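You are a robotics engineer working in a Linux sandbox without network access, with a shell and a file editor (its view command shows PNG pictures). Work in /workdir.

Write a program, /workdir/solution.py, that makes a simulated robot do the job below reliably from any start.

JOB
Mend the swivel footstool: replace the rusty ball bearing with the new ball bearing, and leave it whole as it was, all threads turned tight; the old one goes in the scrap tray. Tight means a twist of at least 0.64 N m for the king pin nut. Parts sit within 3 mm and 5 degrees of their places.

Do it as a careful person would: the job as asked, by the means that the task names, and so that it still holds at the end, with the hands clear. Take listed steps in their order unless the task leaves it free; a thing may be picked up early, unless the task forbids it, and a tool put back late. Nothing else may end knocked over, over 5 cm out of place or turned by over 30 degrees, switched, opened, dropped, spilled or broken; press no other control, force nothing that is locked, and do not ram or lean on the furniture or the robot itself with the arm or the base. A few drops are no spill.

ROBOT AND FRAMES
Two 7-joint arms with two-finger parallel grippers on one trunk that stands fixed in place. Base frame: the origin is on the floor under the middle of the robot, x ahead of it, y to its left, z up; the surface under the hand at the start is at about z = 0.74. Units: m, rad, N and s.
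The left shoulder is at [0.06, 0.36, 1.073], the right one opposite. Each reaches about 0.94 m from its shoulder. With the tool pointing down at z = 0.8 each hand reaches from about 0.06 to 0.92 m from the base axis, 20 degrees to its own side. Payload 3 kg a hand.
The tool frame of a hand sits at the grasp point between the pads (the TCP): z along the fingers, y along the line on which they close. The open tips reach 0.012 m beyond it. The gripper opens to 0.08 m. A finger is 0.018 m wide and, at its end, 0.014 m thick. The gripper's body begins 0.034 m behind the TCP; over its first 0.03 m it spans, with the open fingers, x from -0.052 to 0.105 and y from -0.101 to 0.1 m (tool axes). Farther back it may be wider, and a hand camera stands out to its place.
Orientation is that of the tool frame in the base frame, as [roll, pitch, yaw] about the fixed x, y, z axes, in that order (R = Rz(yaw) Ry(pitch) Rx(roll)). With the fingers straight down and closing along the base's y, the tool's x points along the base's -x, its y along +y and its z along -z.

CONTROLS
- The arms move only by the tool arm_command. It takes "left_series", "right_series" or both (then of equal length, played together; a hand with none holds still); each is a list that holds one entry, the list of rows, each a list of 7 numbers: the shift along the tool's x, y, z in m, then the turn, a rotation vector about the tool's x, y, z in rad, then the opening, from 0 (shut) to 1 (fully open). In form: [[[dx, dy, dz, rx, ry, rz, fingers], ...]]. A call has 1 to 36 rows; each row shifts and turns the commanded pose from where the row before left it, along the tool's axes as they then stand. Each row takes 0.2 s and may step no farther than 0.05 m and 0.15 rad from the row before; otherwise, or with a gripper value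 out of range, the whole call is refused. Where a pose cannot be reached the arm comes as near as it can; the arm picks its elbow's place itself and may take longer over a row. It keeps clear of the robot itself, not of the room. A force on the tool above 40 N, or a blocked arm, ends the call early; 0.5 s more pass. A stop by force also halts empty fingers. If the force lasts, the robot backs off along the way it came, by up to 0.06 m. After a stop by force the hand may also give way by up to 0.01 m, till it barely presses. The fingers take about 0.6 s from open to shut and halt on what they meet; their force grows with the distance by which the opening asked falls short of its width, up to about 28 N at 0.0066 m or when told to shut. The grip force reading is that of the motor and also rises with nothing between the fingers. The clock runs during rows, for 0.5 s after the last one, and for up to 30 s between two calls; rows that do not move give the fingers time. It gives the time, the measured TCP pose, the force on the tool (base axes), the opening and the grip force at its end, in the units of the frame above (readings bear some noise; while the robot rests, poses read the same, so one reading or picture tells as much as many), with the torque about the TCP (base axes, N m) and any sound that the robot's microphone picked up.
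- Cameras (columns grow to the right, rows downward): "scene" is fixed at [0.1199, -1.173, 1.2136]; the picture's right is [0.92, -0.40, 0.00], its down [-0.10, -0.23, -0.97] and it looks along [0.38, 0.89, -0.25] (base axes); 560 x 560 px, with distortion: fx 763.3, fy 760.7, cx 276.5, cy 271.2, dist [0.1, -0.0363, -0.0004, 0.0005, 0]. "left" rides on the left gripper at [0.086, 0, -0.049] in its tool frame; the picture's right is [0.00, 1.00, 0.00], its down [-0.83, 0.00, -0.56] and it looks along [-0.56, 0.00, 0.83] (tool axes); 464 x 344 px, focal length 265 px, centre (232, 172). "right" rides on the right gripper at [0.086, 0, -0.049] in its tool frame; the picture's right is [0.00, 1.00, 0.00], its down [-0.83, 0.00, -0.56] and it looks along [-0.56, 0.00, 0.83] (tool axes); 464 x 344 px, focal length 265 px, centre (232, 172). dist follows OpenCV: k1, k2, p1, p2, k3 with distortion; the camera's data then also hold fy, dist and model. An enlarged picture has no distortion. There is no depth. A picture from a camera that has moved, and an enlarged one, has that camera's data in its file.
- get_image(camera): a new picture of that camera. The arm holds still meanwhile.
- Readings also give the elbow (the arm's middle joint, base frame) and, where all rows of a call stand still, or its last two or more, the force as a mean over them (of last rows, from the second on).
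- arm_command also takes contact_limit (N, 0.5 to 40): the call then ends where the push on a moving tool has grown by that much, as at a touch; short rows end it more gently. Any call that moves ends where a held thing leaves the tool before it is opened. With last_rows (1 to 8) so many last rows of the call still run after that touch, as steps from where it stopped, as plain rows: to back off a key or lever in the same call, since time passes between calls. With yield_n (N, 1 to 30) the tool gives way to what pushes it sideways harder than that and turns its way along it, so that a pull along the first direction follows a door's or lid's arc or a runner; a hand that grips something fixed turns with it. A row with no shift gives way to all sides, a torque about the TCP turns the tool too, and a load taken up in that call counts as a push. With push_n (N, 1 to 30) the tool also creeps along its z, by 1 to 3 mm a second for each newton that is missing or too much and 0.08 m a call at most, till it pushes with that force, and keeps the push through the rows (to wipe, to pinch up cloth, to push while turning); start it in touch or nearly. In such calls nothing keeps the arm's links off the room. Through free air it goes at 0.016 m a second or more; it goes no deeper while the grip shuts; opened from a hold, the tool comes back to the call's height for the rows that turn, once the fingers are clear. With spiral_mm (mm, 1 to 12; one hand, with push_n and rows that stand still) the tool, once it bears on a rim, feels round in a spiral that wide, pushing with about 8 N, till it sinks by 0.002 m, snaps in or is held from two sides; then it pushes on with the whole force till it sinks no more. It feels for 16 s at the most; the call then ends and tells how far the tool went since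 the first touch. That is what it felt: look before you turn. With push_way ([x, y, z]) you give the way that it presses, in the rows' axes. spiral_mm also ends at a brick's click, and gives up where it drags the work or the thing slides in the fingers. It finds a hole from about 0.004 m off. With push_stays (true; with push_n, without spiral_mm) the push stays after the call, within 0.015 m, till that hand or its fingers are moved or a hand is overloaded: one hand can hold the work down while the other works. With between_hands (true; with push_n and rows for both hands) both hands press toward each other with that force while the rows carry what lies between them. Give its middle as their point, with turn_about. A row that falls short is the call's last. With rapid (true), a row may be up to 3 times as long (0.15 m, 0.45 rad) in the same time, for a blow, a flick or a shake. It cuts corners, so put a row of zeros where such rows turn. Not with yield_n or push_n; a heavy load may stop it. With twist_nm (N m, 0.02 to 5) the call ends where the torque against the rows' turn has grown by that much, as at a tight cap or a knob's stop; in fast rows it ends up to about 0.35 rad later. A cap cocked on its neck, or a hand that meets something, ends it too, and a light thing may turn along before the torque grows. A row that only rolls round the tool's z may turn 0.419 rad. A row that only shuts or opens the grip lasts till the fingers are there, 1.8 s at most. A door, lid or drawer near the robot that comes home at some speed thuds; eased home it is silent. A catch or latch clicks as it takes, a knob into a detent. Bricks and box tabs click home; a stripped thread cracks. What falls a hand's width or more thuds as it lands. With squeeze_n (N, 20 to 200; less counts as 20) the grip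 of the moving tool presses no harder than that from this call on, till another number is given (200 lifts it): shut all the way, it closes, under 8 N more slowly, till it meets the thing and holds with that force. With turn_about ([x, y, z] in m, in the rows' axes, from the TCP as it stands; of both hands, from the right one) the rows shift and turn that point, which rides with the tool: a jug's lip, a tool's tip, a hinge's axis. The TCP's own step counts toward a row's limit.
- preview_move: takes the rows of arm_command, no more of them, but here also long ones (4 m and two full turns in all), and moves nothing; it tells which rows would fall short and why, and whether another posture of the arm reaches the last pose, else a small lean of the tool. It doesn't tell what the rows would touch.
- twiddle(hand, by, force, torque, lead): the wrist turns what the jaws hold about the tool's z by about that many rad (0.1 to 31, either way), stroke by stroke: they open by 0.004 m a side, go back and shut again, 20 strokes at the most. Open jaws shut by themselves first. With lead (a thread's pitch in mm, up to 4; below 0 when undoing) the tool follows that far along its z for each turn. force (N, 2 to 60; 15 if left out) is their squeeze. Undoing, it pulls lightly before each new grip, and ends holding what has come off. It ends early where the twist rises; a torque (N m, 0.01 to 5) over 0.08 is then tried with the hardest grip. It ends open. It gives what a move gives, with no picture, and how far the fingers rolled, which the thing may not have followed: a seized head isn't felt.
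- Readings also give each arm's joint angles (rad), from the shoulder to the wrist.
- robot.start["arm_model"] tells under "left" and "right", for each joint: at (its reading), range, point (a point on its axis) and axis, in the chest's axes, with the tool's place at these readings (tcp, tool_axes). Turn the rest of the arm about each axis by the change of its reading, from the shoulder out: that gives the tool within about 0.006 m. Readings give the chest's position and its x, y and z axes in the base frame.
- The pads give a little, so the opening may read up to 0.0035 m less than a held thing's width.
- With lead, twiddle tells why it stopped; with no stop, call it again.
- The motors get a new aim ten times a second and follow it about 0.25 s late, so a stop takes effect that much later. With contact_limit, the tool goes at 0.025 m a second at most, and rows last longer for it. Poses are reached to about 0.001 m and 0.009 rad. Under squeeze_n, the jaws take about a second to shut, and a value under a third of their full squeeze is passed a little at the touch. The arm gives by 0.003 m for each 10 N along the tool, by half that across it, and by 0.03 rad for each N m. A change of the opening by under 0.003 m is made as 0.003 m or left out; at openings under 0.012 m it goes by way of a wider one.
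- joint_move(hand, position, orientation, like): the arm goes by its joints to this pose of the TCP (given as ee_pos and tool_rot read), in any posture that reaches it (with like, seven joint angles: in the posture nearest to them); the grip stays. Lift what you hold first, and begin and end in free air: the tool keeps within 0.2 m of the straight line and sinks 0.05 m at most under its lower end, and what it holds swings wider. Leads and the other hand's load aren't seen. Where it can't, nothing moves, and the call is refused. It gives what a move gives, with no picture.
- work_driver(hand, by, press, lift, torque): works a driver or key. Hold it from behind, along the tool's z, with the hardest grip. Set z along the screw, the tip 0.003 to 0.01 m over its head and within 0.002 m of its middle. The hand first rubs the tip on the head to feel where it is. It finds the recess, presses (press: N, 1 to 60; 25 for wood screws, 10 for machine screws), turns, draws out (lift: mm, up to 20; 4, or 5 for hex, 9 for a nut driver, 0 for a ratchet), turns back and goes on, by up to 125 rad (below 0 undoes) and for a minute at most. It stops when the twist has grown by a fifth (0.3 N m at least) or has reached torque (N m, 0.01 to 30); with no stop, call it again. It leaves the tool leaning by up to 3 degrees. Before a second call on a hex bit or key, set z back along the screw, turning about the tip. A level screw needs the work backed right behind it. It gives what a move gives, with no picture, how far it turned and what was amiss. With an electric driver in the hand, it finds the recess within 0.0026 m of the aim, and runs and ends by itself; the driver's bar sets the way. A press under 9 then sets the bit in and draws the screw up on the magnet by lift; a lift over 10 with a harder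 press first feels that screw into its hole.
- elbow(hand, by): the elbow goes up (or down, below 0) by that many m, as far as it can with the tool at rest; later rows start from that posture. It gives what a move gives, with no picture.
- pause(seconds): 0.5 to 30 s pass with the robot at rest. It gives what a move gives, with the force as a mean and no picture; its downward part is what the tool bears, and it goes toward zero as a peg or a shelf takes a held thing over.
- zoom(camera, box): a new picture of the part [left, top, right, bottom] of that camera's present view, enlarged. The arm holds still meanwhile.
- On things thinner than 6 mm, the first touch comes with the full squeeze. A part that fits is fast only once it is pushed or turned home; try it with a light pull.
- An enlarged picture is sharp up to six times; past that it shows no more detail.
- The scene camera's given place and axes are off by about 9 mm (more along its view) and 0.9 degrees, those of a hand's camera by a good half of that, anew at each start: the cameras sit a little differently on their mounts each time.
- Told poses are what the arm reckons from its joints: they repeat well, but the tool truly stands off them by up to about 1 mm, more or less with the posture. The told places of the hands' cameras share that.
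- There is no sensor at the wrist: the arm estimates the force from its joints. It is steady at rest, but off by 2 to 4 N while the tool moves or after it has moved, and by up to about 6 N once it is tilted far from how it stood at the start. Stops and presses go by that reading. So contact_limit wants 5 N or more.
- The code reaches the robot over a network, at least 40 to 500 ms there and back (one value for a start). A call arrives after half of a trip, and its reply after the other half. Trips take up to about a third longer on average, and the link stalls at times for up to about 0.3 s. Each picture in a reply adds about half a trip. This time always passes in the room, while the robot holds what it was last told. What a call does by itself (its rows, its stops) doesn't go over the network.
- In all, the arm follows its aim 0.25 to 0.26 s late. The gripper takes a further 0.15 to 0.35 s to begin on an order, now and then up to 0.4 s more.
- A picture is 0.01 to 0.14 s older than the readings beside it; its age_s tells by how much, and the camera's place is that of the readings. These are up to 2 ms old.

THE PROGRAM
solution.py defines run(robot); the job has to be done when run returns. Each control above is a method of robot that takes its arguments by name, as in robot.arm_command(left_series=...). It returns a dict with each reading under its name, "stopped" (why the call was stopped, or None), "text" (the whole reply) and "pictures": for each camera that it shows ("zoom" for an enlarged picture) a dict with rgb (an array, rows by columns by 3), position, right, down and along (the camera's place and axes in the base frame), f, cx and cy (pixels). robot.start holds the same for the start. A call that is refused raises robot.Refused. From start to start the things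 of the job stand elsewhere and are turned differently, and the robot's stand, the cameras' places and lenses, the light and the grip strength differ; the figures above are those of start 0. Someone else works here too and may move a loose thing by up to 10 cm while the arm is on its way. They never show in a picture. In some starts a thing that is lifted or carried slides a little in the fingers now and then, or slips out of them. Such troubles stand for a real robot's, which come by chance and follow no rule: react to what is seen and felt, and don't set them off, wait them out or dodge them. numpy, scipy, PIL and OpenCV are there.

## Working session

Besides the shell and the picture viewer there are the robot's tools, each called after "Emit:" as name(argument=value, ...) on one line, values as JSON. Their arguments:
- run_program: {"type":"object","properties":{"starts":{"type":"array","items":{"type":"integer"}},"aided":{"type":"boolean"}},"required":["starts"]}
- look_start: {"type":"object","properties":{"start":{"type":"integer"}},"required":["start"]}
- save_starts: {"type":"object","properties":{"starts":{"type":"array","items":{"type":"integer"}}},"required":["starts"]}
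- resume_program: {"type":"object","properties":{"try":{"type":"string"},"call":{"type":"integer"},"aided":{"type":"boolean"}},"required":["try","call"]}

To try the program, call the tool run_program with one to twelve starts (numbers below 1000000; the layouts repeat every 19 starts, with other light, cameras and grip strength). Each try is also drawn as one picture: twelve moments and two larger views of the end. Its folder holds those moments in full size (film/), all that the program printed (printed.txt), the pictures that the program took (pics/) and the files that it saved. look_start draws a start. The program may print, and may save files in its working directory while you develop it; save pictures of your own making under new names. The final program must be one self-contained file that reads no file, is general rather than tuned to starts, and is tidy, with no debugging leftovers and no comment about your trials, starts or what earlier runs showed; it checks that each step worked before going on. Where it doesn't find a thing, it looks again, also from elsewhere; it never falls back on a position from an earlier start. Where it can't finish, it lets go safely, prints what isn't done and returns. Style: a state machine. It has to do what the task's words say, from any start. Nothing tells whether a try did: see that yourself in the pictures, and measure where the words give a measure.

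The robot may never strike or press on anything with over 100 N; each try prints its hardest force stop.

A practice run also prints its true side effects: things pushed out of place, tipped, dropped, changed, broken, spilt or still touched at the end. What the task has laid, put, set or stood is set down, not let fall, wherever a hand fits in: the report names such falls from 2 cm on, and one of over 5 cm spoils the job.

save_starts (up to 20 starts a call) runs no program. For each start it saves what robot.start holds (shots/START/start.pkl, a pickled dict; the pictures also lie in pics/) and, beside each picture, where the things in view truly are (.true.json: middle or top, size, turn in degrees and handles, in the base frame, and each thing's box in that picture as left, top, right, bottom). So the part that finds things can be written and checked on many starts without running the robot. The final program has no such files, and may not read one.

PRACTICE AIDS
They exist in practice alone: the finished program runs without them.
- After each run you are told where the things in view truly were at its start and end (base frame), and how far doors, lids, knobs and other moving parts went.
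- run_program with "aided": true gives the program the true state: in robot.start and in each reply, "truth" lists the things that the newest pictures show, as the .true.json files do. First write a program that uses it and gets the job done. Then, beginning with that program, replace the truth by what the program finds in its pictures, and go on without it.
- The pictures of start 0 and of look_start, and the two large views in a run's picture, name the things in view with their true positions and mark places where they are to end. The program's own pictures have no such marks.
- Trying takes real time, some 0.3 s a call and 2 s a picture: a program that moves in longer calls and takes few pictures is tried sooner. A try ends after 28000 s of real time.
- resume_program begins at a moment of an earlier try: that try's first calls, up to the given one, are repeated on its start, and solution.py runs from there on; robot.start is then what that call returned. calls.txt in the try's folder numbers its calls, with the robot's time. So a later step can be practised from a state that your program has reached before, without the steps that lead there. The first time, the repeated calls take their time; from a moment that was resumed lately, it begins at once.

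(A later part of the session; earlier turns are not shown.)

```bash
cd /workdir && sed -n 1,330p src/p5_bench.py
```

```text
# ---------------------------------------------------------------- finding and handling

PIN_TOP = 0.884
TIPS = 0.012
TIP_GAP = 0.0016
HAND_RADIUS = 0.115
HAND_OUTLINE = [(x, side * y, 0) for side in (-1, 1)
                for x, y in ((0.052, 0.03), (0.032, 0.1), (-0.032, 0.1), (-0.105, 0.03))]
LEDGES = (TABLE, TABLE + 0.035, TABLE + 0.125)
SURE = 0.55

# How far a pose may stray from the expected one: along x, y, z, and about them.
UPRIGHT = [0.01, 0.01, 0.0001, 0.001, 0.001, 0.1]
LYING = [0.01, 0.01, 0.0015, 0.01, 0.01, 0.1]
ROUGHLY = [0.01, 0.01, 0.008, 0.02, 0.02, 0.1]
ASKEW = [0.015, 0.015, 0.015, 0.15, 0.15, 0.15]
IN_HAND = [0.005, 0.001, 0.003, 0.01, 0.1, 0.03]
PIVOTED = [0.005, 0.001, 0.0001, 0.01, 0.1, 0.03]


class Stuck(Exception):
    """The job cannot go on."""


def tip_height(hand, opening):
    """The height of the fingertips' lowest corner."""
    corners = list(product((-0.009, 0.009), (-opening / 2 - 0.014, opening / 2 + 0.014), [-TIPS]))
    return transform(hand, corners)[:, 2].min()


def hand_room(hand, width, opening, points):
    """The least gap to the table or these points, for a hand that comes in along its axis and shuts to this width."""
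    x, y, z = transform(inverse(hand), points).T
    parts = ((-0.01, 0.01, width / 2 or -1, opening / 2 + 0.016, -TIPS),
             (-0.011, 0.011, -1, opening / 2 + 0.035, 0.015),
             (-0.033, 0.033, -1, 0.1, 0.034), (-0.105, 0.052, -1, 0.035, 0.034))
    gaps = [np.max([back - x, x - front, inner - abs(y), abs(y) - outer, bottom - z], axis=0).min()
            for back, front, inner, outer, bottom in parts]
    return min(*gaps, transform(hand @ pose(z=0.034), HAND_OUTLINE)[:, 2].min() - TABLE - 0.004)


class Bench:
    """The two arms, the things on the table, and the ways to find and move them."""

    def __init__(self, robot):
        self.robot = robot
        self.arms = []
        self.left, self.right = Arm(robot, "left", self.arms), Arm(robot, "right", self.arms)
        self.table = TableMap()
        self.stool = None
        self.lookouts = [(arm, pose(x, y, 1.08, 0, radians(pitch))) for arm, x, y, pitch in (
            (self.left, 0.48, 0.36, 34), (self.left, 0.68, 0.28, 26),
            (self.right, 0.48, -0.16, 34), (self.right, 0.68, -0.14, 26))]

        leaning = [(tilt, 0) for tilt in (15, 30, 45, 60, 80)]
        self.seat = Thing("seat", SEAT, 0.046, 0.002, 2 * pi, [(0, 0.12)], seated=0.025, detail=SLOTS,
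                          grips=[pose(z=-0.008, yaw=yaw) for yaw in (0, pi)], width=0.030, standoff=0.11,
                          tumbles=product((12, 25, 38, 52), range(0, 180, 20)))
        self.nut = Thing("nut", NUT, 0.0082, 0.0004, pi / 3, [(0, 0.04)], seated=0.0,
                         grips=[pose(z=0.005, yaw=pi / 6)], width=0.017, standoff=0.045, tumbles=[(30, 0), (90, 0)])
        self.cross = Thing("cross", CROSS, 0.008, 0.0012, pi / 2, [(0, 0.095)], seated=-0.009, standoff=0.1,
                           grips=[pose(z=0.005, yaw=(k + 0.5) * pi / 2) for k in range(4)], width=0.052,
                           tumbles=product((12, 25, 40, 55), (0, 30, 60)))
        self.ring = Thing("ring", RING, 0.009, 0.0007, 0, [(0, 0.057)], seated=-0.017,
                          grips=[pose(z=0.0042)], width=0.056, tumbles=leaning)
        self.rusty, self.new = (Thing(name, BEARING, 0.009, 0.0007, 0, [(0, 0.054)], seated=-0.027,
                                      grips=[pose(z=0.0042)], width=0.050, tumbles=leaning)
                                for name in ("rusty bearing", "new bearing"))
        self.spanner = Spanner()
        self.tray = Thing("tray", TRAY, 0.025, 0.0015, pi, [(0, 0.085)])
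        self.pin = Thing("king pin", PIN, 0.0, 0.0003, 0, [(0, 0.12)], seated=0.0)
        self.base = Thing("base", FEET, 0.03, 0.002, pi / 2, [(0, 0.14)])
        self.things = [self.seat, self.nut, self.cross, self.ring, self.rusty, self.new, self.spanner, self.tray,
                       self.pin]

    # ---- getting about

    def other(self, arm):
        return self.right if arm is self.left else self.left

    def holder(self, thing):
        return next((arm for arm in self.arms if arm.load is thing), None)

    def safe_height(self, arm):
        """The height at which the hand and its load pass over everything on the table."""
        tops = [thing.points()[:, 2].max() for thing in self.things if thing.place is not None]
        return max([PIN_TOP, *tops]) + (0.08 if arm.load is self.seat else 0.051)

    def travel(self, arm, goal):
        """Goes up, across above everything on the table, and down to the goal."""
        height = self.safe_height(arm)
        if distance(arm.aim, goal) > 0.03 or angle_between(arm.aim, goal) > 0.3:
            if arm.aim[2, 3] < height - 0.005:
                arm.go(raised(arm.aim, height - arm.aim[2, 3]))
            arm.raise_elbow()
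            arm.go(raised(goal, max(0.0, height - goal[2, 3])))
            arm.aim = arm.pose
        if np.linalg.norm(to_twist(inverse(arm.aim) @ goal)) > 0.005 or (not arm.load and
                                                                         abs(arm.width - arm.opening) > 0.004):
            arm.go(goal)
            arm.aim = arm.pose

    def park(self, arm):
        rest = pose(0.36, math.copysign(0.45, arm.shoulder[1]), 1.06)
        if distance(arm.aim, rest) > 0.02:
            self.travel(arm, rest)

    def use(self, arm, goal):
        """Brings an arm to the goal, with the other one out of its way."""
        self.park(self.other(arm))
        self.travel(arm, goal)

    def over(self, arm, point, height, roll=0.0):
        """The hand's pose straight over a point, with its wrist rolled this far from the middle."""
        return pose(*point[:2], point[2] + height, bearing_to(arm.shoulder, point) + roll)

    # ---- room on the table

    def lying(self, but=None):
        return [thing for thing in self.things if thing.place is not None and not thing.on_stool and thing is not but]

    def is_askew(self, thing):
        """Tells whether a loose thing leans, or lies on top of another."""
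        return not thing.on_stool and (tilt_of(thing.place) > 0.01
                                       or thing.place[2, 3] > TABLE + thing.height + 0.001)

    def obstacles(self, but):
        """Points on the stool's base and on all the other things whose places are known."""
        base = pose(*self.stool[:3, 3], yaw_of(self.base.place))
        return np.vstack([transform(base, BASE_BODY)]
                         + [thing.points() for thing in self.things if thing.place is not None and thing is not but])

    def headroom(self, but=None):
        """The distance from points to whatever may stand tall enough to meet a lowered hand."""
        low = self.table.bare | self.table.low
        low &= ~self.table.within(self.stool[:3, 3], 0.115 if self.seat.on_stool else 0.09)
        if self.seat in self.lying(but):
            low &= ~self.table.under(self.seat)
        return self.table.clearance(low)

    def rate_hands(self, arm, hands, thing, width, opening):
        """A cost for each pose of the hand at the thing: low where it has room, endless where it cannot go."""
        headroom, obstacles = self.headroom(thing), self.obstacles(thing)
        costs = np.full(len(hands), np.inf)
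        for index, hand in enumerate(hands):
            above = hand @ pose(z=thing.standoff)
            way_in = [hand] + [raised(above, rise) for rise in np.arange(0.0, max(0.01, 0.99 - above[2, 3]), 0.03)]
            if tilt_of(hand) > radians(56) or not arm.reaches(hand) or not arm.reaches(way_in[-1], 0.712):
                continue
            cost = 0.1 * abs(arm.roll(hand)) + 3 * tilt_of(hand)
            cost += sum(angle_between(hand, failed) < radians(25) for failed in thing.failed_grips)
            if not thing.on_stool:
                room = min(hand_room(stop, width, opening, obstacles) for stop in [raised(hand, 0.03), *way_in])
                if room < -0.001 or tip_height(hand, opening) < TABLE - 0.003:
                    continue
                cost += 150 * max(0.0, 0.008 - room)
            if hand[2, 3] < TABLE + 0.08:
                cost += 40 * max(0.0, 0.04 - headroom(transform(hand, HAND_OUTLINE)).min())
            costs[index] = cost
        return costs

    def free_spot(self, thing, holder, taker):
        """A bare place on the table where one arm can lay the thing and another, or it, can take it up."""
        free = self.table.bare & ~self.table.within(self.stool[:3, 3], 0.15)
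        for other in self.lying(thing):
            free &= ~self.table.under(other)
        space, headroom = self.table.clearance(free), self.headroom(thing)
        wish = self.stool[:2, 3] + [-0.05, 0.3] if holder is taker is self.left else np.array([0.46, 0.0])
        points = self.table.points[::3, ::3].reshape(-1, 3)
        points = points[(headroom(points) > HAND_RADIUS + 0.015) & (space(points) > 0.04)]
        for point in points[np.argsort(np.linalg.norm(points[:, :2] - wish, axis=1))]:
            for roll in sorted(np.arange(-pi, pi, pi / 6), key=abs):
                laid = self.over(holder, point, 0.0, roll) @ holder.held
                place = pose(*laid[:2, 3], TABLE + thing.height, yaw_of(laid))
                if (all(space(transform(place, (x, 0, 0))) > radius + 0.01 for x, radius in thing.footprint)
                        and holder.reaches(place @ inverse(holder.held), 0.68, 0.3)
                        and any(taker.reaches(turned @ grip, 0.68, 0.5)
                                for turned in thing.alike(place) for grip in thing.grips)):
                    return place
        raise Stuck(f"there is no free place for the {thing.name}")

    # ---- looking

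    def sight(self, arm, thing, guess, reach=0.01, span=0.08, spread=LYING, shape=None, heights=(0.0,), least=SURE):
        """Looks for the thing close to a guess, from where the hand is now."""
        view = arm.look(surroundings(shape or thing.shape, guess, reach))
        cell = max(thing.cell, view.pixel_size(guess[:3, 3]))
        guesses = [guess @ pose(z=height, yaw=turn) for turn in thing.turns(cell, span) for height in heights]
        found = locate(view, shape or thing.shape, guesses, reach, cell, spread)
        if shape is None and found.quality > 0.4:
            found = self.right_way_round(thing, found, cell, spread)
        log("sight", arm.side, thing.name, fmt(found.place), "q%.2f" % found.quality, "off", np.round(1000 * (found.place - guess)[:3, 3], 1), DBG.true(thing.name))  #dbg
        return found if found.quality >= least and self.has_its_colour(thing, found) else None

    def right_way_round(self, thing, found, cell, spread):
        """The seat's two ends look nearly alike, and so do the spanner's two faces: takes the better fit."""
        if thing is self.seat:
            shape, guess = thing.shape, found.place @ pose(yaw=pi)
        elif thing is self.spanner:
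            shape, guess = carried(thing.shape, MIRROR), found.place
        else:
            return found
        other = locate(found.edges.view, shape, [guess @ pose(yaw=turn) for turn in (-0.02, 0, 0.02)],
                       0.008, cell, spread)
        log("other way", thing.name, "%.2f against %.2f" % (other.quality, found.quality))  #dbg
        if other.quality < found.quality + 0.04:
            return found
        if thing is self.spanner:
            thing.turn_over()
        return other

    def has_its_colour(self, thing, found):
        """Tells the round parts apart: the old bearing is brown, the new one golden, the ring grey."""
        if thing not in (self.ring, self.rusty, self.new):
            return True
        view = found.edges.view
        face = tint(view.sample(view.project(transform(found.place, arc(22.5e-3, 24)[0]))))
        red, blue = np.median(face, axis=0) - np.median(view.camera.table_tints, axis=0)
        brown = red > max(0.25, -0.8 * blue)
        log("tint", thing.name, "%.2f %.2f" % (red, blue))  #dbg
        return brown if thing is self.rusty else not brown and (blue < -0.12 if thing is self.new else blue > -0.4)

    def note(self, thing, place):
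        """Notes a thing's pose; if it lies flat on the table as far as a camera can tell, it is taken to do so."""
        if thing.on_stool or tilt_of(place) < radians(3):
            place = level(place)
            if abs(place[2, 3] - TABLE - thing.height) < 0.003:
                place[2, 3] = TABLE + thing.height
        thing.place = place

    def confirm(self, arm, thing):
        """Makes sure that the thing is still where it was, and notes its exact place."""
        found = self.sight(arm, thing, thing.place, 0.015, spread=ASKEW if self.is_askew(thing) else LYING)
        if not found:
            thing.lose(thing.place)
            raise Setback(f"the {thing.name} is not where it was")
        turn = 0.0 if thing.period else yaw_of(inverse(found.place) @ thing.place)
        self.note(thing, found.place @ pose(yaw=turn))

    def tiles(self, arm, thing):
        """Nine overlapping parts of the camera's view, each as a picture and a point in its middle."""
        camera, whole = arm.camera, arm.look() if thing.cell > 0.0005 else None
        for corner in product(range(3), repeat=2):
            corner = np.array(corner) * camera.size // 4
            view = whole or arm.look_into([*corner.tolist(), *(corner + camera.size // 2).tolist()])
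            yield view, transform(view.pose(), [*((corner + camera.size / 4 - camera.centre) / camera.focal), 1])

    def candidates(self, tiles, thing, rests, spread):
        """The best fits of the thing in the tiles, in any of these poses, best first and one for each place."""
        cell, centre = 2.5 * thing.cell, thing.shape.points.mean(0)
        apart = 0.3 * np.ptp(thing.shape.points[:, 0])
        matches = []
        for view, middle in tiles:
            guesses = [pose(*view.at_height(middle, rest[2, 3])[:2]) @ rest @ pose(*-centre[:2]) for rest in rests]
            to_eye = view.pose()[:3, 3] - middle
            guesses = [guess for guess in guesses if guess[:3, 2] @ to_eye > 0.2 * np.linalg.norm(to_eye)]
            if guesses:
                reach = 0.3 * (view.pose()[2, 3] - rests[0][2, 3])
                matches += [(*found, view) for found in match(view, thing.shape, guesses, 0.9 * reach, cell)]
        fits, spots = [], np.zeros((0, 3))
        for score, guess, view in sorted(matches, key=lambda found: -found[0]):
            spot = view.at_height(transform(guess, centre), TABLE)
            if score < 0.3 or len(fits) == 40:
                break
            if (np.linalg.norm(spots - spot, axis=1) < apart).sum() < 5 and not self.is_taken(view, spot, thing):
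                fit = refine(view, thing.shape, guess, cell, spread)
                fits.append(refine(view, thing.shape, fit.place, max(thing.cell, view.pixel_size(spot)), spread))
                spots = np.vstack([spots, spot])
        order = sorted(range(len(fits)), key=lambda index: -fits[index].quality)
        return [fits[index] for rank, index in enumerate(order)
                if not (np.linalg.norm(spots[order[:rank]] - spots[index], axis=1) < apart).any()]

    def is_taken(self, view, spot, thing):
        """Tells whether a round part is looked for where the stool's cup or another round part is seen."""
        if thing.period or thing.on_stool:
            return False
        known = [other.place[:3, 3] for other in (self.ring, self.rusty, self.new) if other.place is not None]
        if self.stool is not None:
            known.append(self.stool[:3, 3] - [0, 0, 0.036])
        return any(np.linalg.norm(view.at_height(point, TABLE) - spot) < 0.01 for point in known)

    def scan(self, arm, thing, fallen=False):
        """Searches the camera's whole view for the thing; after a fall it may lean, or lie on top of another."""
        tiles, cell = list(self.tiles(arm, thing)), 2.5 * thing.cell
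        flat = thing.flat_rests(cell)
        ground = PIN_TOP + thing.seated - thing.height if thing.on_stool else TABLE
        rounds = [([raised(rest, ground) for rest in flat], ROUGHLY, 0.75 if fallen else SURE)]
        if fallen:
            rounds.append(([raised(rest, ledge) for ledge in LEDGES for rest in flat + thing.tipped_rests(cell)
                            if ledge == TABLE or tilt_of(rest) < radians(20)], ASKEW, 0.62))
        for rests, spread, least in rounds:
            for fit in self.candidates(tiles, thing, rests, spread)[:3]:
                log("candidate", thing.name, fmt(fit.place), "q%.2f" % fit.quality)  #dbg
                found = fit.quality > 0.4 and self.sight(arm, thing, fit.place, 0.006, 0.03, spread, least=least)
                if found:
                    self.note(thing, found.place if fallen else pose(*found.place[:2, 3], ground + thing.height,
                                                                     yaw_of(found.place)))
                    self.table.low |= self.table.under(thing, 0.09 if thing.on_stool else 0.01)
                    return True
        return False

    def search_stands(self, thing):
        """Places to search from: first round where the thing was last seen, then all over the table."""
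        if thing.last_seen is not None:
            room = self.table.clearance(self.table.bare | self.table.low)
            for shift in ((0, 0), (-0.14, 0), (0, 0.2), (0, -0.2), (0.14, 0)):
                target = np.r_[thing.last_seen[:2, 3] + shift, 1.05]
                arm = min(self.arms, key=lambda arm: np.linalg.norm(target - arm.shoulder) + 0.2 * bool(arm.load))
                for point in np.linspace(target, (0.5, 0.1, 1.05), 10):
                    stand = self.over(arm, point, 0.0) @ pose(pitch=radians(24))
                    if room(point) > HAND_RADIUS and arm.reaches(stand):
                        yield arm, stand
                        break
        for shift in ((0, 0), (-0.03, 0.1), (-0.03, -0.1)):
            yield from ((arm, pose(*shift) @ lookout) for arm, lookout in self.lookouts)

    def search(self, thing):
        """Searches for a thing whose place is not known; one that was on the stool may have fallen off."""
        for arm, stand in self.search_stands(thing):
            if not arm.load:
                arm.opening = arm.FULL_OPENING
            self.use(arm, stand)
            if self.scan(arm, thing, arm.camera.calibrated and bool(thing.tumbles) and not thing.on_stool):
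                return
        if not (thing.on_stool and thing.tumbles and self.stool is not None):
            raise Stuck(f"the {thing.name} is nowhere to be seen")
        thing.on_stool = False
        self.search(thing)

    def calibrate(self, arm, thing, shape, stands, height_spread):
```

```bash
cd /workdir && sed -n 331,600p src/p5_bench.py
```

```text
        """Finds how the camera sits on the hand, from views of one thing taken from all round it."""
        camera, edge_sets, place = arm.camera, [], thing.place
        spread = [0.05, 0.05, height_spread, 0.003, 0.003, 0.2]
        reach, heights = (0.004, (0.0,)) if camera.calibrated else (0.02, (-0.007, 0.0, 0.007))
        for roll, back, height in stands:
            middle = transform(place, shape.points.mean(0) * [1, 1, 0])
            hand = self.over(arm, middle, height, radians(roll)) @ pose(back)
            if arm.reaches(hand):
                arm.go(hand) if edge_sets else self.use(arm, hand)
                found = self.sight(arm, thing, place, reach, 0.04, ROUGHLY, shape, heights)
                if found:
                    edge_sets.append(found.edges)
                    for softness in (30, 8, 2):
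                        place = solve(edge_sets, place, thing.place, spread, softness, camera)
        if len(edge_sets) >= 4:
            edge_sets = [find_edges(edges.view, shape, place, thing.cell) for edges in edge_sets]
            place = solve(edge_sets, place, thing.place, spread, 1.0, camera)
        log("calibrated", arm.side, camera.mount * 1000, fmt(place), [round(float(e.quality), 2) for e in edge_sets])  #dbg
        if len(edge_sets) < 4 or np.median([edges.quality for edges in edge_sets]) < 0.35:
            camera.mount = camera.expected_mount
            thing.lose(thing.place)
            raise Setback(f"the views of the {thing.name} do not agree")
        camera.calibrated, camera.expected_mount = True, camera.mount
        camera.mount_spread = np.array([0.001] * 3 + [0.004] * 3)
        self.note(thing, place)

    def sight_load(self, arm):
        """The pose of the thing in hand, in the hand's frame, or None if it is not to be seen."""
        thing = arm.load
        shape = carried(thing.detail, arm.held)
        view = arm.look(surroundings(shape, arm.pose, 0.006))
        spread, slides = (PIVOTED, [0.0]) if thing is self.spanner else (IN_HAND, np.arange(-0.006, 0.003, 0.002))
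        for drops, pitches in (([0.0], [0]), (slides, range(-24, 25, 3))):
            guesses = [view.hand @ pose(z=drop, pitch=radians(pitch)) for drop in drops for pitch in pitches]
            found = locate(view, shape, guesses, 0.007, min(thing.cell, 0.0007), spread, min(len(guesses), 8))
            if found.quality > 0.8:
                break
        slide = inverse(view.hand) @ found.place
        log("grip", thing.name, fmt(slide @ arm.held), "q%.2f" % found.quality, "slide", np.round(1000 * slide[:3, 3], 1), "%.1f°" % math.degrees(to_twist(slide)[4]), "w", arm.width, DBG.true(thing.name))  #dbg
        return slide @ arm.held if found.quality >= 0.4 else None

    def check_grip(self, arm):
        """Notes how the thing sits in the fingers, since it may have slid; tells whether it was seen."""
        held = self.sight_load(arm)
        if held is not None:
            arm.held = held
            if arm.load is not self.spanner:
                arm.midline = float(np.clip(held[1, 3], -0.003, 0.003))
        return held is not None

    # ---- taking and laying down

    def plan_grip(self, arm, thing, goals=None, leans=(0,)):
        """The thing's pose and the grip on it with which the arm takes it best, and reaches the goals."""
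        grips = [grip @ pose(pitch=radians(lean)) for lean in leans for grip in thing.grips]
        options = [(place, grip) for grip in grips if all(arm.reaches(goal @ grip) for goal in goals or ())
                   for place in thing.alike(thing.place)]
        costs = self.rate_hands(arm, [place @ grip for place, grip in options], thing, thing.width,
                                min(thing.width + 0.018, arm.FULL_OPENING))
        return options[costs.argmin()] if np.isfinite(costs).any() else None

    def plan_taking(self, arm, thing, goals):
        """Which hand takes the thing up and how: this one if it can, upright rather than leaning."""
        leans, other = (0, -10, -18, 15, 30), self.other(arm)
        for taker, its_goals, its_leans in ((arm, goals, (0,)), (other, None, (0,)),
                                            (arm, None, leans), (other, None, leans)):
            plan = self.plan_grip(taker, thing, its_goals, its_leans)
            if plan:
                return taker, *plan
        return None

    def take(self, arm, thing, place, grip):
        """Looks at the thing once more from close by, and grips it."""
        thing.failed_grips.append(place @ grip)
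        arm.opening = min(thing.width + 0.018, arm.FULL_OPENING)
        self.use(arm, place @ grip @ pose(z=thing.standoff))
        thing.place = place
        self.confirm(arm, thing)
        if angle_between(thing.place, place) > radians(10):
            arm.go(raised(arm.aim, 0.02))
            return
        hand = arm.gripping(thing.place, grip) @ pose(z=-0.002 if self.is_askew(thing) else 0.0)
        hand = raised(hand, max(0.0, TABLE + TIP_GAP - tip_height(hand, arm.opening)))
        self.lower_fingers(arm, thing, hand, 0.025 if thing is self.seat else thing.height + 0.006)
        held = inverse(arm.pose) @ thing.place
        arm.set_fingers(0.0)
        log("closed on", thing.name, arm.width, arm.squeeze, fmt(held), arm.force)  #dbg
        if not -0.004 < arm.width - thing.width < 0.005:
            arm.set_fingers(thing.width + 0.018)
            arm.go(arm.aim @ pose(z=thing.standoff))
            raise Setback(f"the fingers missed the {thing.name}")
        arm.load, arm.held, arm.taken = thing, held, held
        thing.failed_grips = []
        if thing.home is None:
            thing.home = thing.place

    def lower_fingers(self, arm, thing, hand, depth):
        """Lowers the open fingers round the thing by this depth, feeling for anything in their way."""
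        arm.settle(hand @ pose(z=depth), 0.0007)
        for _ in range(2):
            touched = arm.feel(-hand[:3, 2] * arm.short_of(hand), 6.0, 0.0012)
            if not touched or arm.short_of(hand) < 0.0035:
                log("lowered", touched, "%.1f" % (1000 * arm.short_of(hand)), "tips %.1f" % (1000 * (tip_height(arm.pose, arm.opening) - TABLE)))  #dbg
                if touched:
                    arm.go(arm.pose @ pose(z=0.0012))
                return
        arm.go(arm.aim @ pose(z=0.04))
        raise Setback(f"the fingers came down on top of the {thing.name}")

    def lift(self, arm):
        """Draws the thing just gripped straight up, off the table or the king pin."""
        thing = arm.load
        top = arm.pose[2, 3] + (0.025 + max(0.0, thing.height - thing.seated) if thing.on_stool else 0.033)
        for _ in range(4):
            if not arm.feel_to(top, 15.0, 0.004):
                was_loose, thing.place, thing.on_stool = not thing.on_stool, None, False
                if was_loose:
                    self.carry_clear(arm)
                return
        arm.go(raised(thing.place @ inverse(arm.held), 0.001), 0.002)
        self.release(arm)
        raise Setback(f"the {thing.name} does not come away")

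    def carry_clear(self, arm):
        """Brings a fallen thing out from under the top of the stool, and level again."""
        load = arm.aim @ arm.held
        points = np.vstack([transform(load, arm.load.shape.points), transform(arm.aim, HAND_OUTLINE)])
        gap = np.linalg.norm(points[:, :2] - self.stool[:2, 3], axis=1).min()
        if gap < 0.1 and points[:, 2].min() < PIN_TOP - 0.02:
            outward = pose(yaw=bearing_to(self.stool[:3, 3], arm.aim[:3, 3]))[:3, 0]
            arm.feel(outward * (0.1 - gap), 15.0, 0.005)
        if tilt_of(load) > radians(15):
            arm.go(raised(arm.aim, max(0.0, self.safe_height(arm) - arm.aim[2, 3])))
            arm.go(level(arm.aim @ arm.held) @ inverse(arm.held))

    def release(self, arm):
        """Opens the fingers and draws the hand up to where it sees the thing."""
        thing, arm.load = arm.load, None
        thing.place = level(arm.pose @ arm.held)
        arm.set_fingers(thing.width + 0.012)
        arm.go(raised(arm.aim, 0.02), 0.007)
        arm.go(raised(arm.aim, thing.standoff - 0.02))

    def set_down(self, arm, place):
        """Lays the thing in hand at the place, lowering it until it is borne or the fingertips are all but down."""
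        thing = arm.load
        self.use(arm, raised(place @ inverse(arm.held), 0.04))
        self.check_grip(arm)
        hand = place @ inverse(arm.held)
        slack = tip_height(hand, thing.width) - (place[2, 3] - thing.height) - TIP_GAP + 0.0005
        arm.go(raised(hand, 0.012))
        for _ in range(3):
            touched = arm.feel_to(hand[2, 3] - min(slack, 0.012), 6.0, 0.0015)
            if not touched or arm.pose[2, 3] < hand[2, 3] + 0.003:
                break
        log("set down", thing.name, touched, "%.1f" % (1000 * (arm.pose[2, 3] - hand[2, 3])), fmt(place))  #dbg
        if arm.pose[2, 3] > hand[2, 3] + 0.009 if touched else slack > 0.012:
            self.table.bare &= ~self.table.within(place[:3, 3], 0.06)
            arm.go(raised(hand, 0.04))
            raise Setback(f"the {thing.name} finds no rest there")
        self.release(arm)
        thing.place[2, 3] = place[2, 3]
        self.confirm(arm, thing)

    def put_aside(self, arm, taker=None):
        self.set_down(arm, self.free_spot(arm.load, arm, taker or arm))

    def way_out(self, thing):
        """The shift that brings a thing best into the open; one that stands on edge is tipped over."""
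        points, others = thing.points()[::2, :2], KDTree(self.obstacles(thing)[:, :2])
        ways, lengths = [pose(yaw=yaw)[:3, 0] for yaw in np.arange(0, 2 * pi, pi / 12)], (0.03, 0.05, 0.08)
        if tilt_of(thing.place) > radians(72):
            ways, lengths = [way for way in ways if abs(way @ thing.place[:3, 2]) > 0.85], (0.03,)

        def worth(shift):
            gaps = [np.minimum(others.query(points + share * shift[:2])[0], 0.06) for share in (0.3, 0.65, 1.0)]
            remote = np.linalg.norm(points.mean(0) + shift[:2] - (0.5, 0.2))
            return np.mean(gaps) + np.min(gaps, axis=1).mean() - 0.3 * max(0.25, remote)

        return max((way * length for way in ways for length in lengths), key=worth)

    def drag(self, thing):
        """Presses the shut fingertips on a thing that they cannot get round, and draws it into the open."""
        points, shift = thing.points(), self.way_out(thing)
        middle = points.mean(0)
        spots = middle + 0.7 * (points[::len(points) // 14] - middle)
        options = []
        for arm in (arm for arm in self.arms if not arm.load):
            hands = [self.over(arm, spot, TIPS + 0.002, roll) @ pose(pitch=radians(lean))
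                     for spot in spots for roll in np.arange(-pi, pi, pi / 6) for lean in (0, -18, 25)]
            hands = [hand for hand in hands if arm.reaches(pose(*shift) @ hand)]
            costs = self.rate_hands(arm, hands, thing, 0.0, 0.0)
            options += [(cost + 30 * np.linalg.norm(np.cross(hand[:3, 3] - middle, shift / np.linalg.norm(shift))[2]),
                         arm, hand) for cost, hand in zip(costs, hands) if np.isfinite(cost)]
        if not options:
            raise Stuck(f"the {thing.name} is out of reach")
        _, arm, hand = min(options, key=lambda option: option[0])
        log("drag", thing.name, fmt(thing.place), arm.side, fmt(hand), shift * 1000)  #dbg
        near = points[np.linalg.norm(points[:, :2] - hand[:2, 3], axis=1) < 0.035]
        arm.opening = 0.0
        self.use(arm, hand @ pose(z=thing.standoff))
        arm.go(hand @ pose(z=near[:, 2].max(initial=0.0) + TIPS + 0.008 - hand[2, 3]))
        if arm.feel(-hand[:3, 2] * (arm.short_of(hand) + 0.006), 6.0, 0.0015):
            log("pressed", fmt(arm.pose), arm.force)  #dbg
            arm.play(arm.route(pose(*shift) @ arm.aim, 0.003), push_n=8.0)
            log("dragged", fmt(arm.pose), arm.force)  #dbg
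        thing.lose(pose(*shift) @ thing.place)
        thing.failed_grips = []
        arm.aim = arm.pose
        arm.go(arm.aim @ pose(z=thing.standoff), 0.01)

    def carrier(self, thing, places):
        """An arm that can lay the thing at one of the places, and the first such place."""
        for arm in sorted(self.arms, key=lambda arm: arm.load is not thing):
            grips = [inverse(arm.held)] if arm.load is thing else thing.grips
            for place in places:
                if any(arm.reaches(place @ grip) and arm.reaches(raised(place @ grip, 0.2)) for grip in grips):
                    return arm, place
        raise Stuck(f"the place for the {thing.name} is out of reach")

    def fetch(self, arm, thing, goals=None, lift=True):
        """Gets the thing into this hand; from out of its reach it comes by way of a nearer spot."""
        for _ in range(12):
            holder = self.holder(thing)
            if holder is arm and tilt_of(arm.taken) < radians(3) and all(
                    arm.reaches(goal @ inverse(arm.held), 0.71, 0.05) for goal in goals or ()):
                return
            if holder:
                self.put_aside(holder, arm)
            elif arm.load:
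                self.put_aside(arm)
            elif thing.place is None:
                self.search(thing)
            else:
                self.pick_up(arm, thing, goals, lift)
        raise Setback(f"the {thing.name} has not come to hand")

    def pick_up(self, arm, thing, goals=None, lift=True):
        """Takes the thing with this hand or else the other.

        Where neither gets a grip on it, a loose cross that is in the way comes off, or the thing is dragged clear.
        """
        plan = self.plan_taking(arm, thing, goals)
        if plan and (thing.on_stool or len(thing.failed_grips) < 3):
            taker, place, grip = plan
            self.take(taker, thing, place, grip)
            if taker.load and (lift or not thing.on_stool):
                self.lift(taker)
        elif thing.on_stool:
            raise Stuck(f"the {thing.name} is out of reach")
        elif self.cross.on_stool and not self.nut.on_stool and distance(thing.place, self.stool) < 0.17:
            self.pick_up(self.left, self.cross)
        else:
            self.drag(thing)
```

```bash
cd /workdir && sed -n 1,370p src/p6_job.py
```

```text
# ---------------------------------------------------------------- the job

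PITCH = 0.0015
PRESS, PRESS_RADIUS = 32.0, 0.08
TRAY_FLOOR = 0.004
TWIST_AIM, TWIST_ENOUGH, TWIST_LOOSE = 1.2, 1.0, 0.4
MOST_VISITS = 20


class Job(Bench):
    """The states of the job. Each does its step, checks it and names the next one."""

    def __init__(self, robot):
        super().__init__(robot)
        self.mishaps = (Setback, robot.Refused, np.linalg.LinAlgError, cv2.error)
        self.interrupted = None
        self.failed_strokes = 0
        self.seat_on_base = 0.0
        self.nut_tight = False

    def run(self):
        state, visits = self.survey, Counter()
        state = _resume(self, state)  #dbg
        while state:
            _state(self, state)  #dbg
            if state not in (self.recover, self.tidy):
                self.interrupted = state
            visits[state] += 1
            try:
                if visits[state] > MOST_VISITS:
                    raise Stuck("it does not come right")
                state = state()
            except self.mishaps as setback:
                log("SETBACK", setback, "" if isinstance(setback, Setback) else _tb.format_exc())  #dbg
                print(f"Trying again, since {setback}.")
                state = self.recover
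            except Stuck as reason:
                log("STUCK", reason)  #dbg
                print(f"Leaving a step undone, since {reason}.")
                visits.clear()
                state = self.skip_step()

    # ---- the stool

    def over_pin(self, height, roll=0.0):
        return self.over(self.left, self.stool[:3, 3], height, roll)

    def seat_of(self, thing, yaw=0.0):
        """The pose of a part in its place on the stool."""
        return pose(*self.stool[:2, 3], self.stool[2, 3] + thing.seated, yaw)

    def is_seated(self, thing):
        return (thing.on_stool and thing.place is not None
                and abs(thing.place[2, 3] - self.seat_of(thing)[2, 3]) < 0.0022)

    def seat_yaw(self):
        """The seat's turn when it stands on the base as it did at first."""
        return yaw_of(self.base.place) + self.seat_on_base

    def follow_stool(self, axis):
        """Notes where the king pin, with all that is on it, now stands."""
        self.stool[:2, 3] = axis[:2, 3]
        for thing in self.things:
            if thing.on_stool and thing.place is not None:
                thing.place[:2, 3] = axis[:2, 3]

    def sight_axis(self, thing, height=0.0, spread=UPRIGHT, heights=(0.0,)):
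        """Finds the king pin, or the nut at about this height on it, from where the left hand is."""
        guess = raised(self.seat_of(thing), height)
        for reach in (0.004, 0.02):
            found = self.sight(self.left, thing, guess, reach, None, spread, None, heights)
            if found:
                thing.place = level(found.place)
                self.follow_stool(thing.place)
                return thing.place
        thing.lose(guess)
        raise Setback(f"the {thing.name} is not where it was")

    def sight_cross(self):
        arm, cross = self.left, self.cross
        self.use(arm, self.over_pin(0.1))
        guess = self.seat_of(cross, yaw_of(cross.place))
        found = self.sight(arm, cross, guess, 0.006, 0.1) or self.sight(arm, cross, guess, 0.03, pi / 4)
        if not found:
            cross.lose(guess)
            raise Setback("the cross is not where it was")
        cross.place = level(found.place)

    def sight_base(self):
        """Notes how the base's feet are turned, within an eighth of a turn of how they were."""
        arm, base = self.left, self.base
        guess = pose(*self.stool[:2, 3], TABLE + base.height, yaw_of(base.place))
        for roll in (0.0, -1.0, 1.0):
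            self.use(arm, self.over_pin(0.15, roll) @ pose(-0.04))
            found = self.sight(arm, base, guess, 0.004, pi / 4, least=0.3)
            if found:
                base.place = level(found.place)
                return

    def swivel(self, yaw):
        """Grips the seat on the stool and swivels it, with the cross under it, to this turn."""
        arm, seat = self.left, self.seat
        turned = self.seat_of(seat, yaw)
        self.fetch(arm, seat, [turned], lift=False)
        arm.go(turned @ inverse(self.seat_of(seat, yaw_of(seat.place))) @ arm.aim)
        seat.place = level(arm.pose @ arm.held)
        self.cross.place = self.seat_of(self.cross, yaw)

    # ---- states: taking stock

    def survey(self):
        """Maps the table and finds the stool, the spanner, the new bearing and the tray."""
        self.seat.on_stool = True
        for arm, lookout in self.lookouts:
            self.use(arm, lookout)
            for opening in (0.0, arm.FULL_OPENING):
                arm.set_fingers(opening)
                self.table.add(arm.look())
            if lookout[0, 3] > 0.6:
                for thing in [self.seat] if arm is self.left else [self.spanner, self.new, self.tray]:
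                    if thing.place is None:
                        self.scan(arm, thing)
        for thing in (self.seat, self.new, self.spanner, self.tray):
            if thing.place is None:
                self.search(thing)
        return self.study_spanner

    def study_spanner(self):
        """Calibrates the right camera on the spanner."""
        self.calibrate(self.right, self.spanner, self.spanner.shape,
                       [(0, -0.02, 0.26), (-50, 0.0, 0.2), (30, 0.0, 0.2), (90, 0.02, 0.2), (150, 0.04, 0.2),
                        (60, 0.0, 0.27)], 0.0005)
        return self.study_seat

    def study_seat(self):
        """Tells the seat's two ends apart by the corners of its slots, and calibrates the left camera on them."""
        seat, arm = self.seat, self.left
        self.use(arm, self.over(arm, seat.place[:3, 3], 0.17) @ pose(-0.02))
        view = arm.look(surroundings(SLOTS, seat.place, 0.02))
        fits = [locate(view, SLOTS, [seat.place @ pose(z=height, yaw=way + turn) for turn in (-0.08, 0, 0.08)
                                     for height in (-0.006, 0.006)], 0.02, 0.0012, ROUGHLY) for way in (0, pi)]
        log("seat ways", [(fmt(f.place), round(float(f.quality), 2)) for f in fits])  #dbg
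        best = max(fits, key=lambda fit: fit.quality)
        if best.quality < SURE:
            seat.lose(seat.place)
            raise Setback("the seat is not where it was")
        seat.place = pose(*best.place[:2, 3], seat.place[2, 3], yaw_of(best.place))
        self.calibrate(arm, seat, SLOTS, [(0, -0.02, 0.17), (-70, 0.0, 0.08), (-150, 0.0, 0.08),
                                          (-100, -0.02, 0.17), (20, 0.0, 0.08), (95, 0.0, 0.08)], 0.0005)
        self.stool = raised(seat.place, -seat.seated)
        self.base.place = seat.place.copy()
        for thing in (self.nut, self.cross, self.ring, self.rusty, self.pin):
            thing.on_stool, thing.place = True, self.seat_of(thing, yaw_of(seat.place))
        return self.lift_seat

    # ---- states: taking the stool apart

    def lift_seat(self):
        """Swivels the seat until an arm of the cross points at the right shoulder, lifts it off and lays it aside."""
        arm = self.left
        if self.seat.on_stool:
            toward = bearing_to(self.stool[:3, 3], self.right.shoulder)
            self.swivel(self.seat_yaw() + wrap(toward - self.seat_yaw(), pi / 2))
            self.lift(arm)
        if arm.load:
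            self.put_aside(arm)
        return self.study_nut

    def study_nut(self):
        """Feels the height of the nut, refines the camera's mount on its sharp edges, and looks at the base."""
        arm, nut = self.left, self.nut
        arm.opening = 0.006
        self.use(arm, self.over_pin(0.05))
        self.sight_axis(nut, 0.0, LYING, (-0.002, 0.0, 0.002))
        arm.go(self.over_pin(TIPS + 0.008))
        touched = arm.feel((0, 0, -0.016), 6.0, 0.0015)
        felt = arm.pose[2, 3] - TIPS
        log("nut felt at", felt, "seen at", nut.place[2, 3])  #dbg
        arm.go(self.over_pin(0.05))
        if not touched or abs(felt - nut.place[2, 3]) > 0.004:
            raise Setback("the nut is not felt where it is seen")
        nut.place[2, 3] = felt
        arm.opening = 0.05
        self.calibrate(arm, nut, NUT, [(0, 0.0, 0.03), (-90, 0.0, 0.03), (-180, 0.0, 0.03), (-150, 0.055, 0.03),
                                       (-60, 0.0, 0.13), (30, 0.055, 0.03), (90, 0.0, 0.03)], 0.0001)
        self.stool[2, 3] = nut.place[2, 3]
        self.follow_stool(nut.place)
        seat_yaw = self.seat_yaw()
        self.sight_base()
        self.seat_on_base = seat_yaw - yaw_of(self.base.place)
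        return self.loosen_nut

    def loosen_nut(self):
        """Works the spanner until the nut turns freely; where that cannot be told, the fingers try it."""
        if self.failed_strokes % 3 == 2:
            self.failed_strokes += 1
            return self.unscrew_nut
        swing, twist = self.work_spanner(radians(45), 3.0)
        if twist < TWIST_LOOSE or swing > radians(35):
            self.failed_strokes = 0
            return self.unscrew_nut
        return self.loosen_nut

    def unscrew_nut(self):
        """Spins the loosened nut off with the fingers and lays it aside."""
        arm, nut = self.left, self.nut
        if arm.load is self.spanner:
            self.put_aside(arm)
        if nut.on_stool and not arm.load:
            before = self.fingers_round_nut(0.003)
            self.twiddle(-8.0 if before < 0.001 else -16.0)
            if arm.squeeze < 5 or abs(arm.width - nut.width) > 0.004:
                arm.go(raised(arm.aim, 0.02), 0.005)
                risen = self.nut_height(before + 0.002) > before + 0.001
                return self.unscrew_nut if risen or before > 0.001 else self.loosen_nut
            arm.load, arm.opening = nut, 0.0
            arm.held = arm.taken = pose(y=arm.midline) @ inverse(nut.grips[0])
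        if nut.on_stool:
            self.lift(arm)
        if arm.load:
            self.put_aside(arm)
        self.failed_strokes = 0
        return self.strip_pin

    def strip_pin(self):
        """Takes the cross, the ring and the rusty bearing off the king pin, one at a time."""
        arm = self.left
        if not arm.load:
            thing = next((thing for thing in (self.cross, self.ring, self.rusty) if thing.on_stool), None)
            if thing is None:
                return self.scrap_bearing
            self.fetch(arm, thing)
        elif arm.load.on_stool:
            self.lift(arm)
        if arm.load is self.rusty:
            return self.scrap_bearing
        self.put_aside(arm)
        return self.strip_pin

    def tray_places(self):
        """Places on the tray's floor, turned so that the fingers open along its length."""
        floor = raised(self.tray.place, TRAY_FLOOR + self.rusty.height - self.tray.height)
        return [floor @ pose(yaw=way + turn) for turn in (0, -0.3, 0.3) for way in (-pi / 2, pi / 2)]

    def is_scrapped(self):
        rusty, tray = self.rusty, self.tray
        if rusty.place is None or tray.place is None:
            return False
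        x, y, z = (inverse(tray.place) @ rusty.place)[:3, 3]
        return abs(x) < 0.036 and abs(y) < 0.026 and z < -0.005 and tilt_of(rusty.place) < radians(10)

    def scrap_bearing(self):
        """Lays the rusty bearing in the scrap tray."""
        if self.is_scrapped():
            return self.stack_pin
        if self.tray.place is None:
            self.search(self.tray)
        arm, place = self.carrier(self.rusty, self.tray_places())
        self.fetch(arm, self.rusty)
        self.use(arm, raised(place @ inverse(arm.held), 0.13))
        self.confirm(arm, self.tray)
        carrier, place = self.carrier(self.rusty, self.tray_places())
        if carrier is arm:
            self.set_down(arm, place)
        return self.scrap_bearing

    # ---- states: putting it together

    def stack_pin(self):
        """Puts the new bearing, the ring and the cross on the king pin, one at a time."""
        arm = self.left
        thing = next((thing for thing in (self.new, self.ring, self.cross) if not self.is_seated(thing)), None)
        if thing is None:
            return self.start_nut
        if thing is self.cross:
            yaw = yaw_of(thing.home)
            self.fetch(arm, thing, [self.seat_of(thing, yaw)])
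        else:
            self.fetch(arm, thing)
            yaw = yaw_of(self.over_pin(0.0) @ arm.held)
        self.line_up(yaw)
        self.lower_into_place(self.seat_of(thing, yaw), thing.height - thing.seated)
        thing.on_stool = True
        self.release(arm)
        self.confirm(arm, thing)
        if not self.is_seated(thing):
            raise Setback(f"the {thing.name} does not sit in its place")
        return self.stack_pin

    def line_up(self, yaw):
        """Brings the part in hand over the king pin, and looks at both."""
        arm = self.left
        self.use(arm, pose(*self.stool[:2, 3], self.stool[2, 3] + 0.06, yaw) @ inverse(arm.held))
        if not self.check_grip(arm) or tilt_of(arm.held) > radians(8):
            self.put_aside(arm)
            raise Setback("the part sits badly in the fingers")
        self.sight_axis(self.pin)

    def lower_into_place(self, place, depth):
        """Lowers the part in hand by this depth, over the king pin or into the cross's holes."""
        arm, thing = self.left, self.left.load
        hand = place @ inverse(arm.held)
        arm.go(raised(hand, depth + 0.01))
        arm.settle(raised(hand, depth + 0.003))
        spirals = [3.0, 5.0]
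        for _ in range(8):
            before = arm.pose[2, 3]
            touched = arm.feel_to(hand[2, 3] - 0.007, 8.0)
            blocked = before - arm.pose[2, 3] < 0.0006
            log("inserted", touched, np.round(1000 * (arm.pose - hand)[:3, 3], 1), arm.force)  #dbg
            if touched and arm.pose[2, 3] < hand[2, 3] + (0.003 if blocked else 0.0015):
                return
            if not touched or (blocked and not spirals):
                break
            if blocked:
                arm.play([arm.aim] * 2, push_n=8.0, spiral_mm=spirals.pop(0))
                arm.aim = arm.pose
                log("spiral", fmt(arm.pose), DBG.reply["stopped"])  #dbg
        arm.go(raised(arm.aim, hand[2, 3] + depth + 0.01 - arm.pose[2, 3]), 0.004)
        self.put_aside(arm)
        raise Setback(f"the {thing.name} does not go into its place")

    def start_nut(self):
        """Sets the nut on the king pin and turns it until the thread holds it."""
        arm, nut = self.left, self.nut
        if nut.on_stool:
            if arm.load:
                self.release(arm)
            return self.run_nut_down
        self.fetch(arm, nut)
        if not self.is_seated(self.cross):
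            return self.stack_pin
        yaw = yaw_of(self.over_pin(0.0, radians(105)) @ arm.held)
        self.line_up(yaw)
        hand = raised(self.seat_of(nut, yaw), nut.height) @ inverse(arm.held)
        arm.go(raised(hand, 0.01))
        arm.settle(raised(hand, 0.003))
        nut.on_stool = arm.feel_to(hand[2, 3] - 0.007)
        log("nut on pin", nut.on_stool, np.round(1000 * (arm.pose - hand)[:3, 3], 1), arm.force)  #dbg
        if nut.on_stool:
            start = arm.aim @ arm.held
            arm.play([raised(start @ pose(yaw=-angle), -0.002 - PITCH * angle / (2 * pi)) @ inverse(arm.held)
                      for angle in np.linspace(0, radians(300), 40)])
            log("turned", fmt(start), fmt(arm.pose @ arm.held), arm.force, arm.torque)  #dbg
            arm.go(arm.pose)
            nut.on_stool = arm.feel((0, 0, 0.005), 6.0, 0.001)
        if not nut.on_stool:
            arm.go(raised(arm.aim, 0.02))
            raise Setback("the thread has not taken the nut")
        log("pulled", fmt(arm.pose @ arm.held))  #dbg
        return self.start_nut

    def run_nut_down(self):
        """Spins the nut down with the fingers until it sits."""
        arm, nut = self.left, self.nut
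        if not nut.on_stool:
            return self.start_nut
        before = self.fingers_round_nut(0.0)
        stopped = self.twiddle(min(16.0, 2 * pi * max(before, 0.0) / PITCH + 2.0), torque=0.15)
        arm.go(raised(arm.aim, 0.02), 0.005)
        after = self.nut_height(max(0.0, before - 0.003))
        return self.tighten_nut if stopped and after < 0.001 else self.run_nut_down

    def tighten_nut(self):
        """Works the spanner until the twist is well over what is asked."""
        _, twist = self.work_spanner(radians(-50), TWIST_AIM)
        self.nut_tight = twist >= TWIST_ENOUGH
        return self.return_spanner if self.nut_tight else self.tighten_nut

    def is_returned(self):
```

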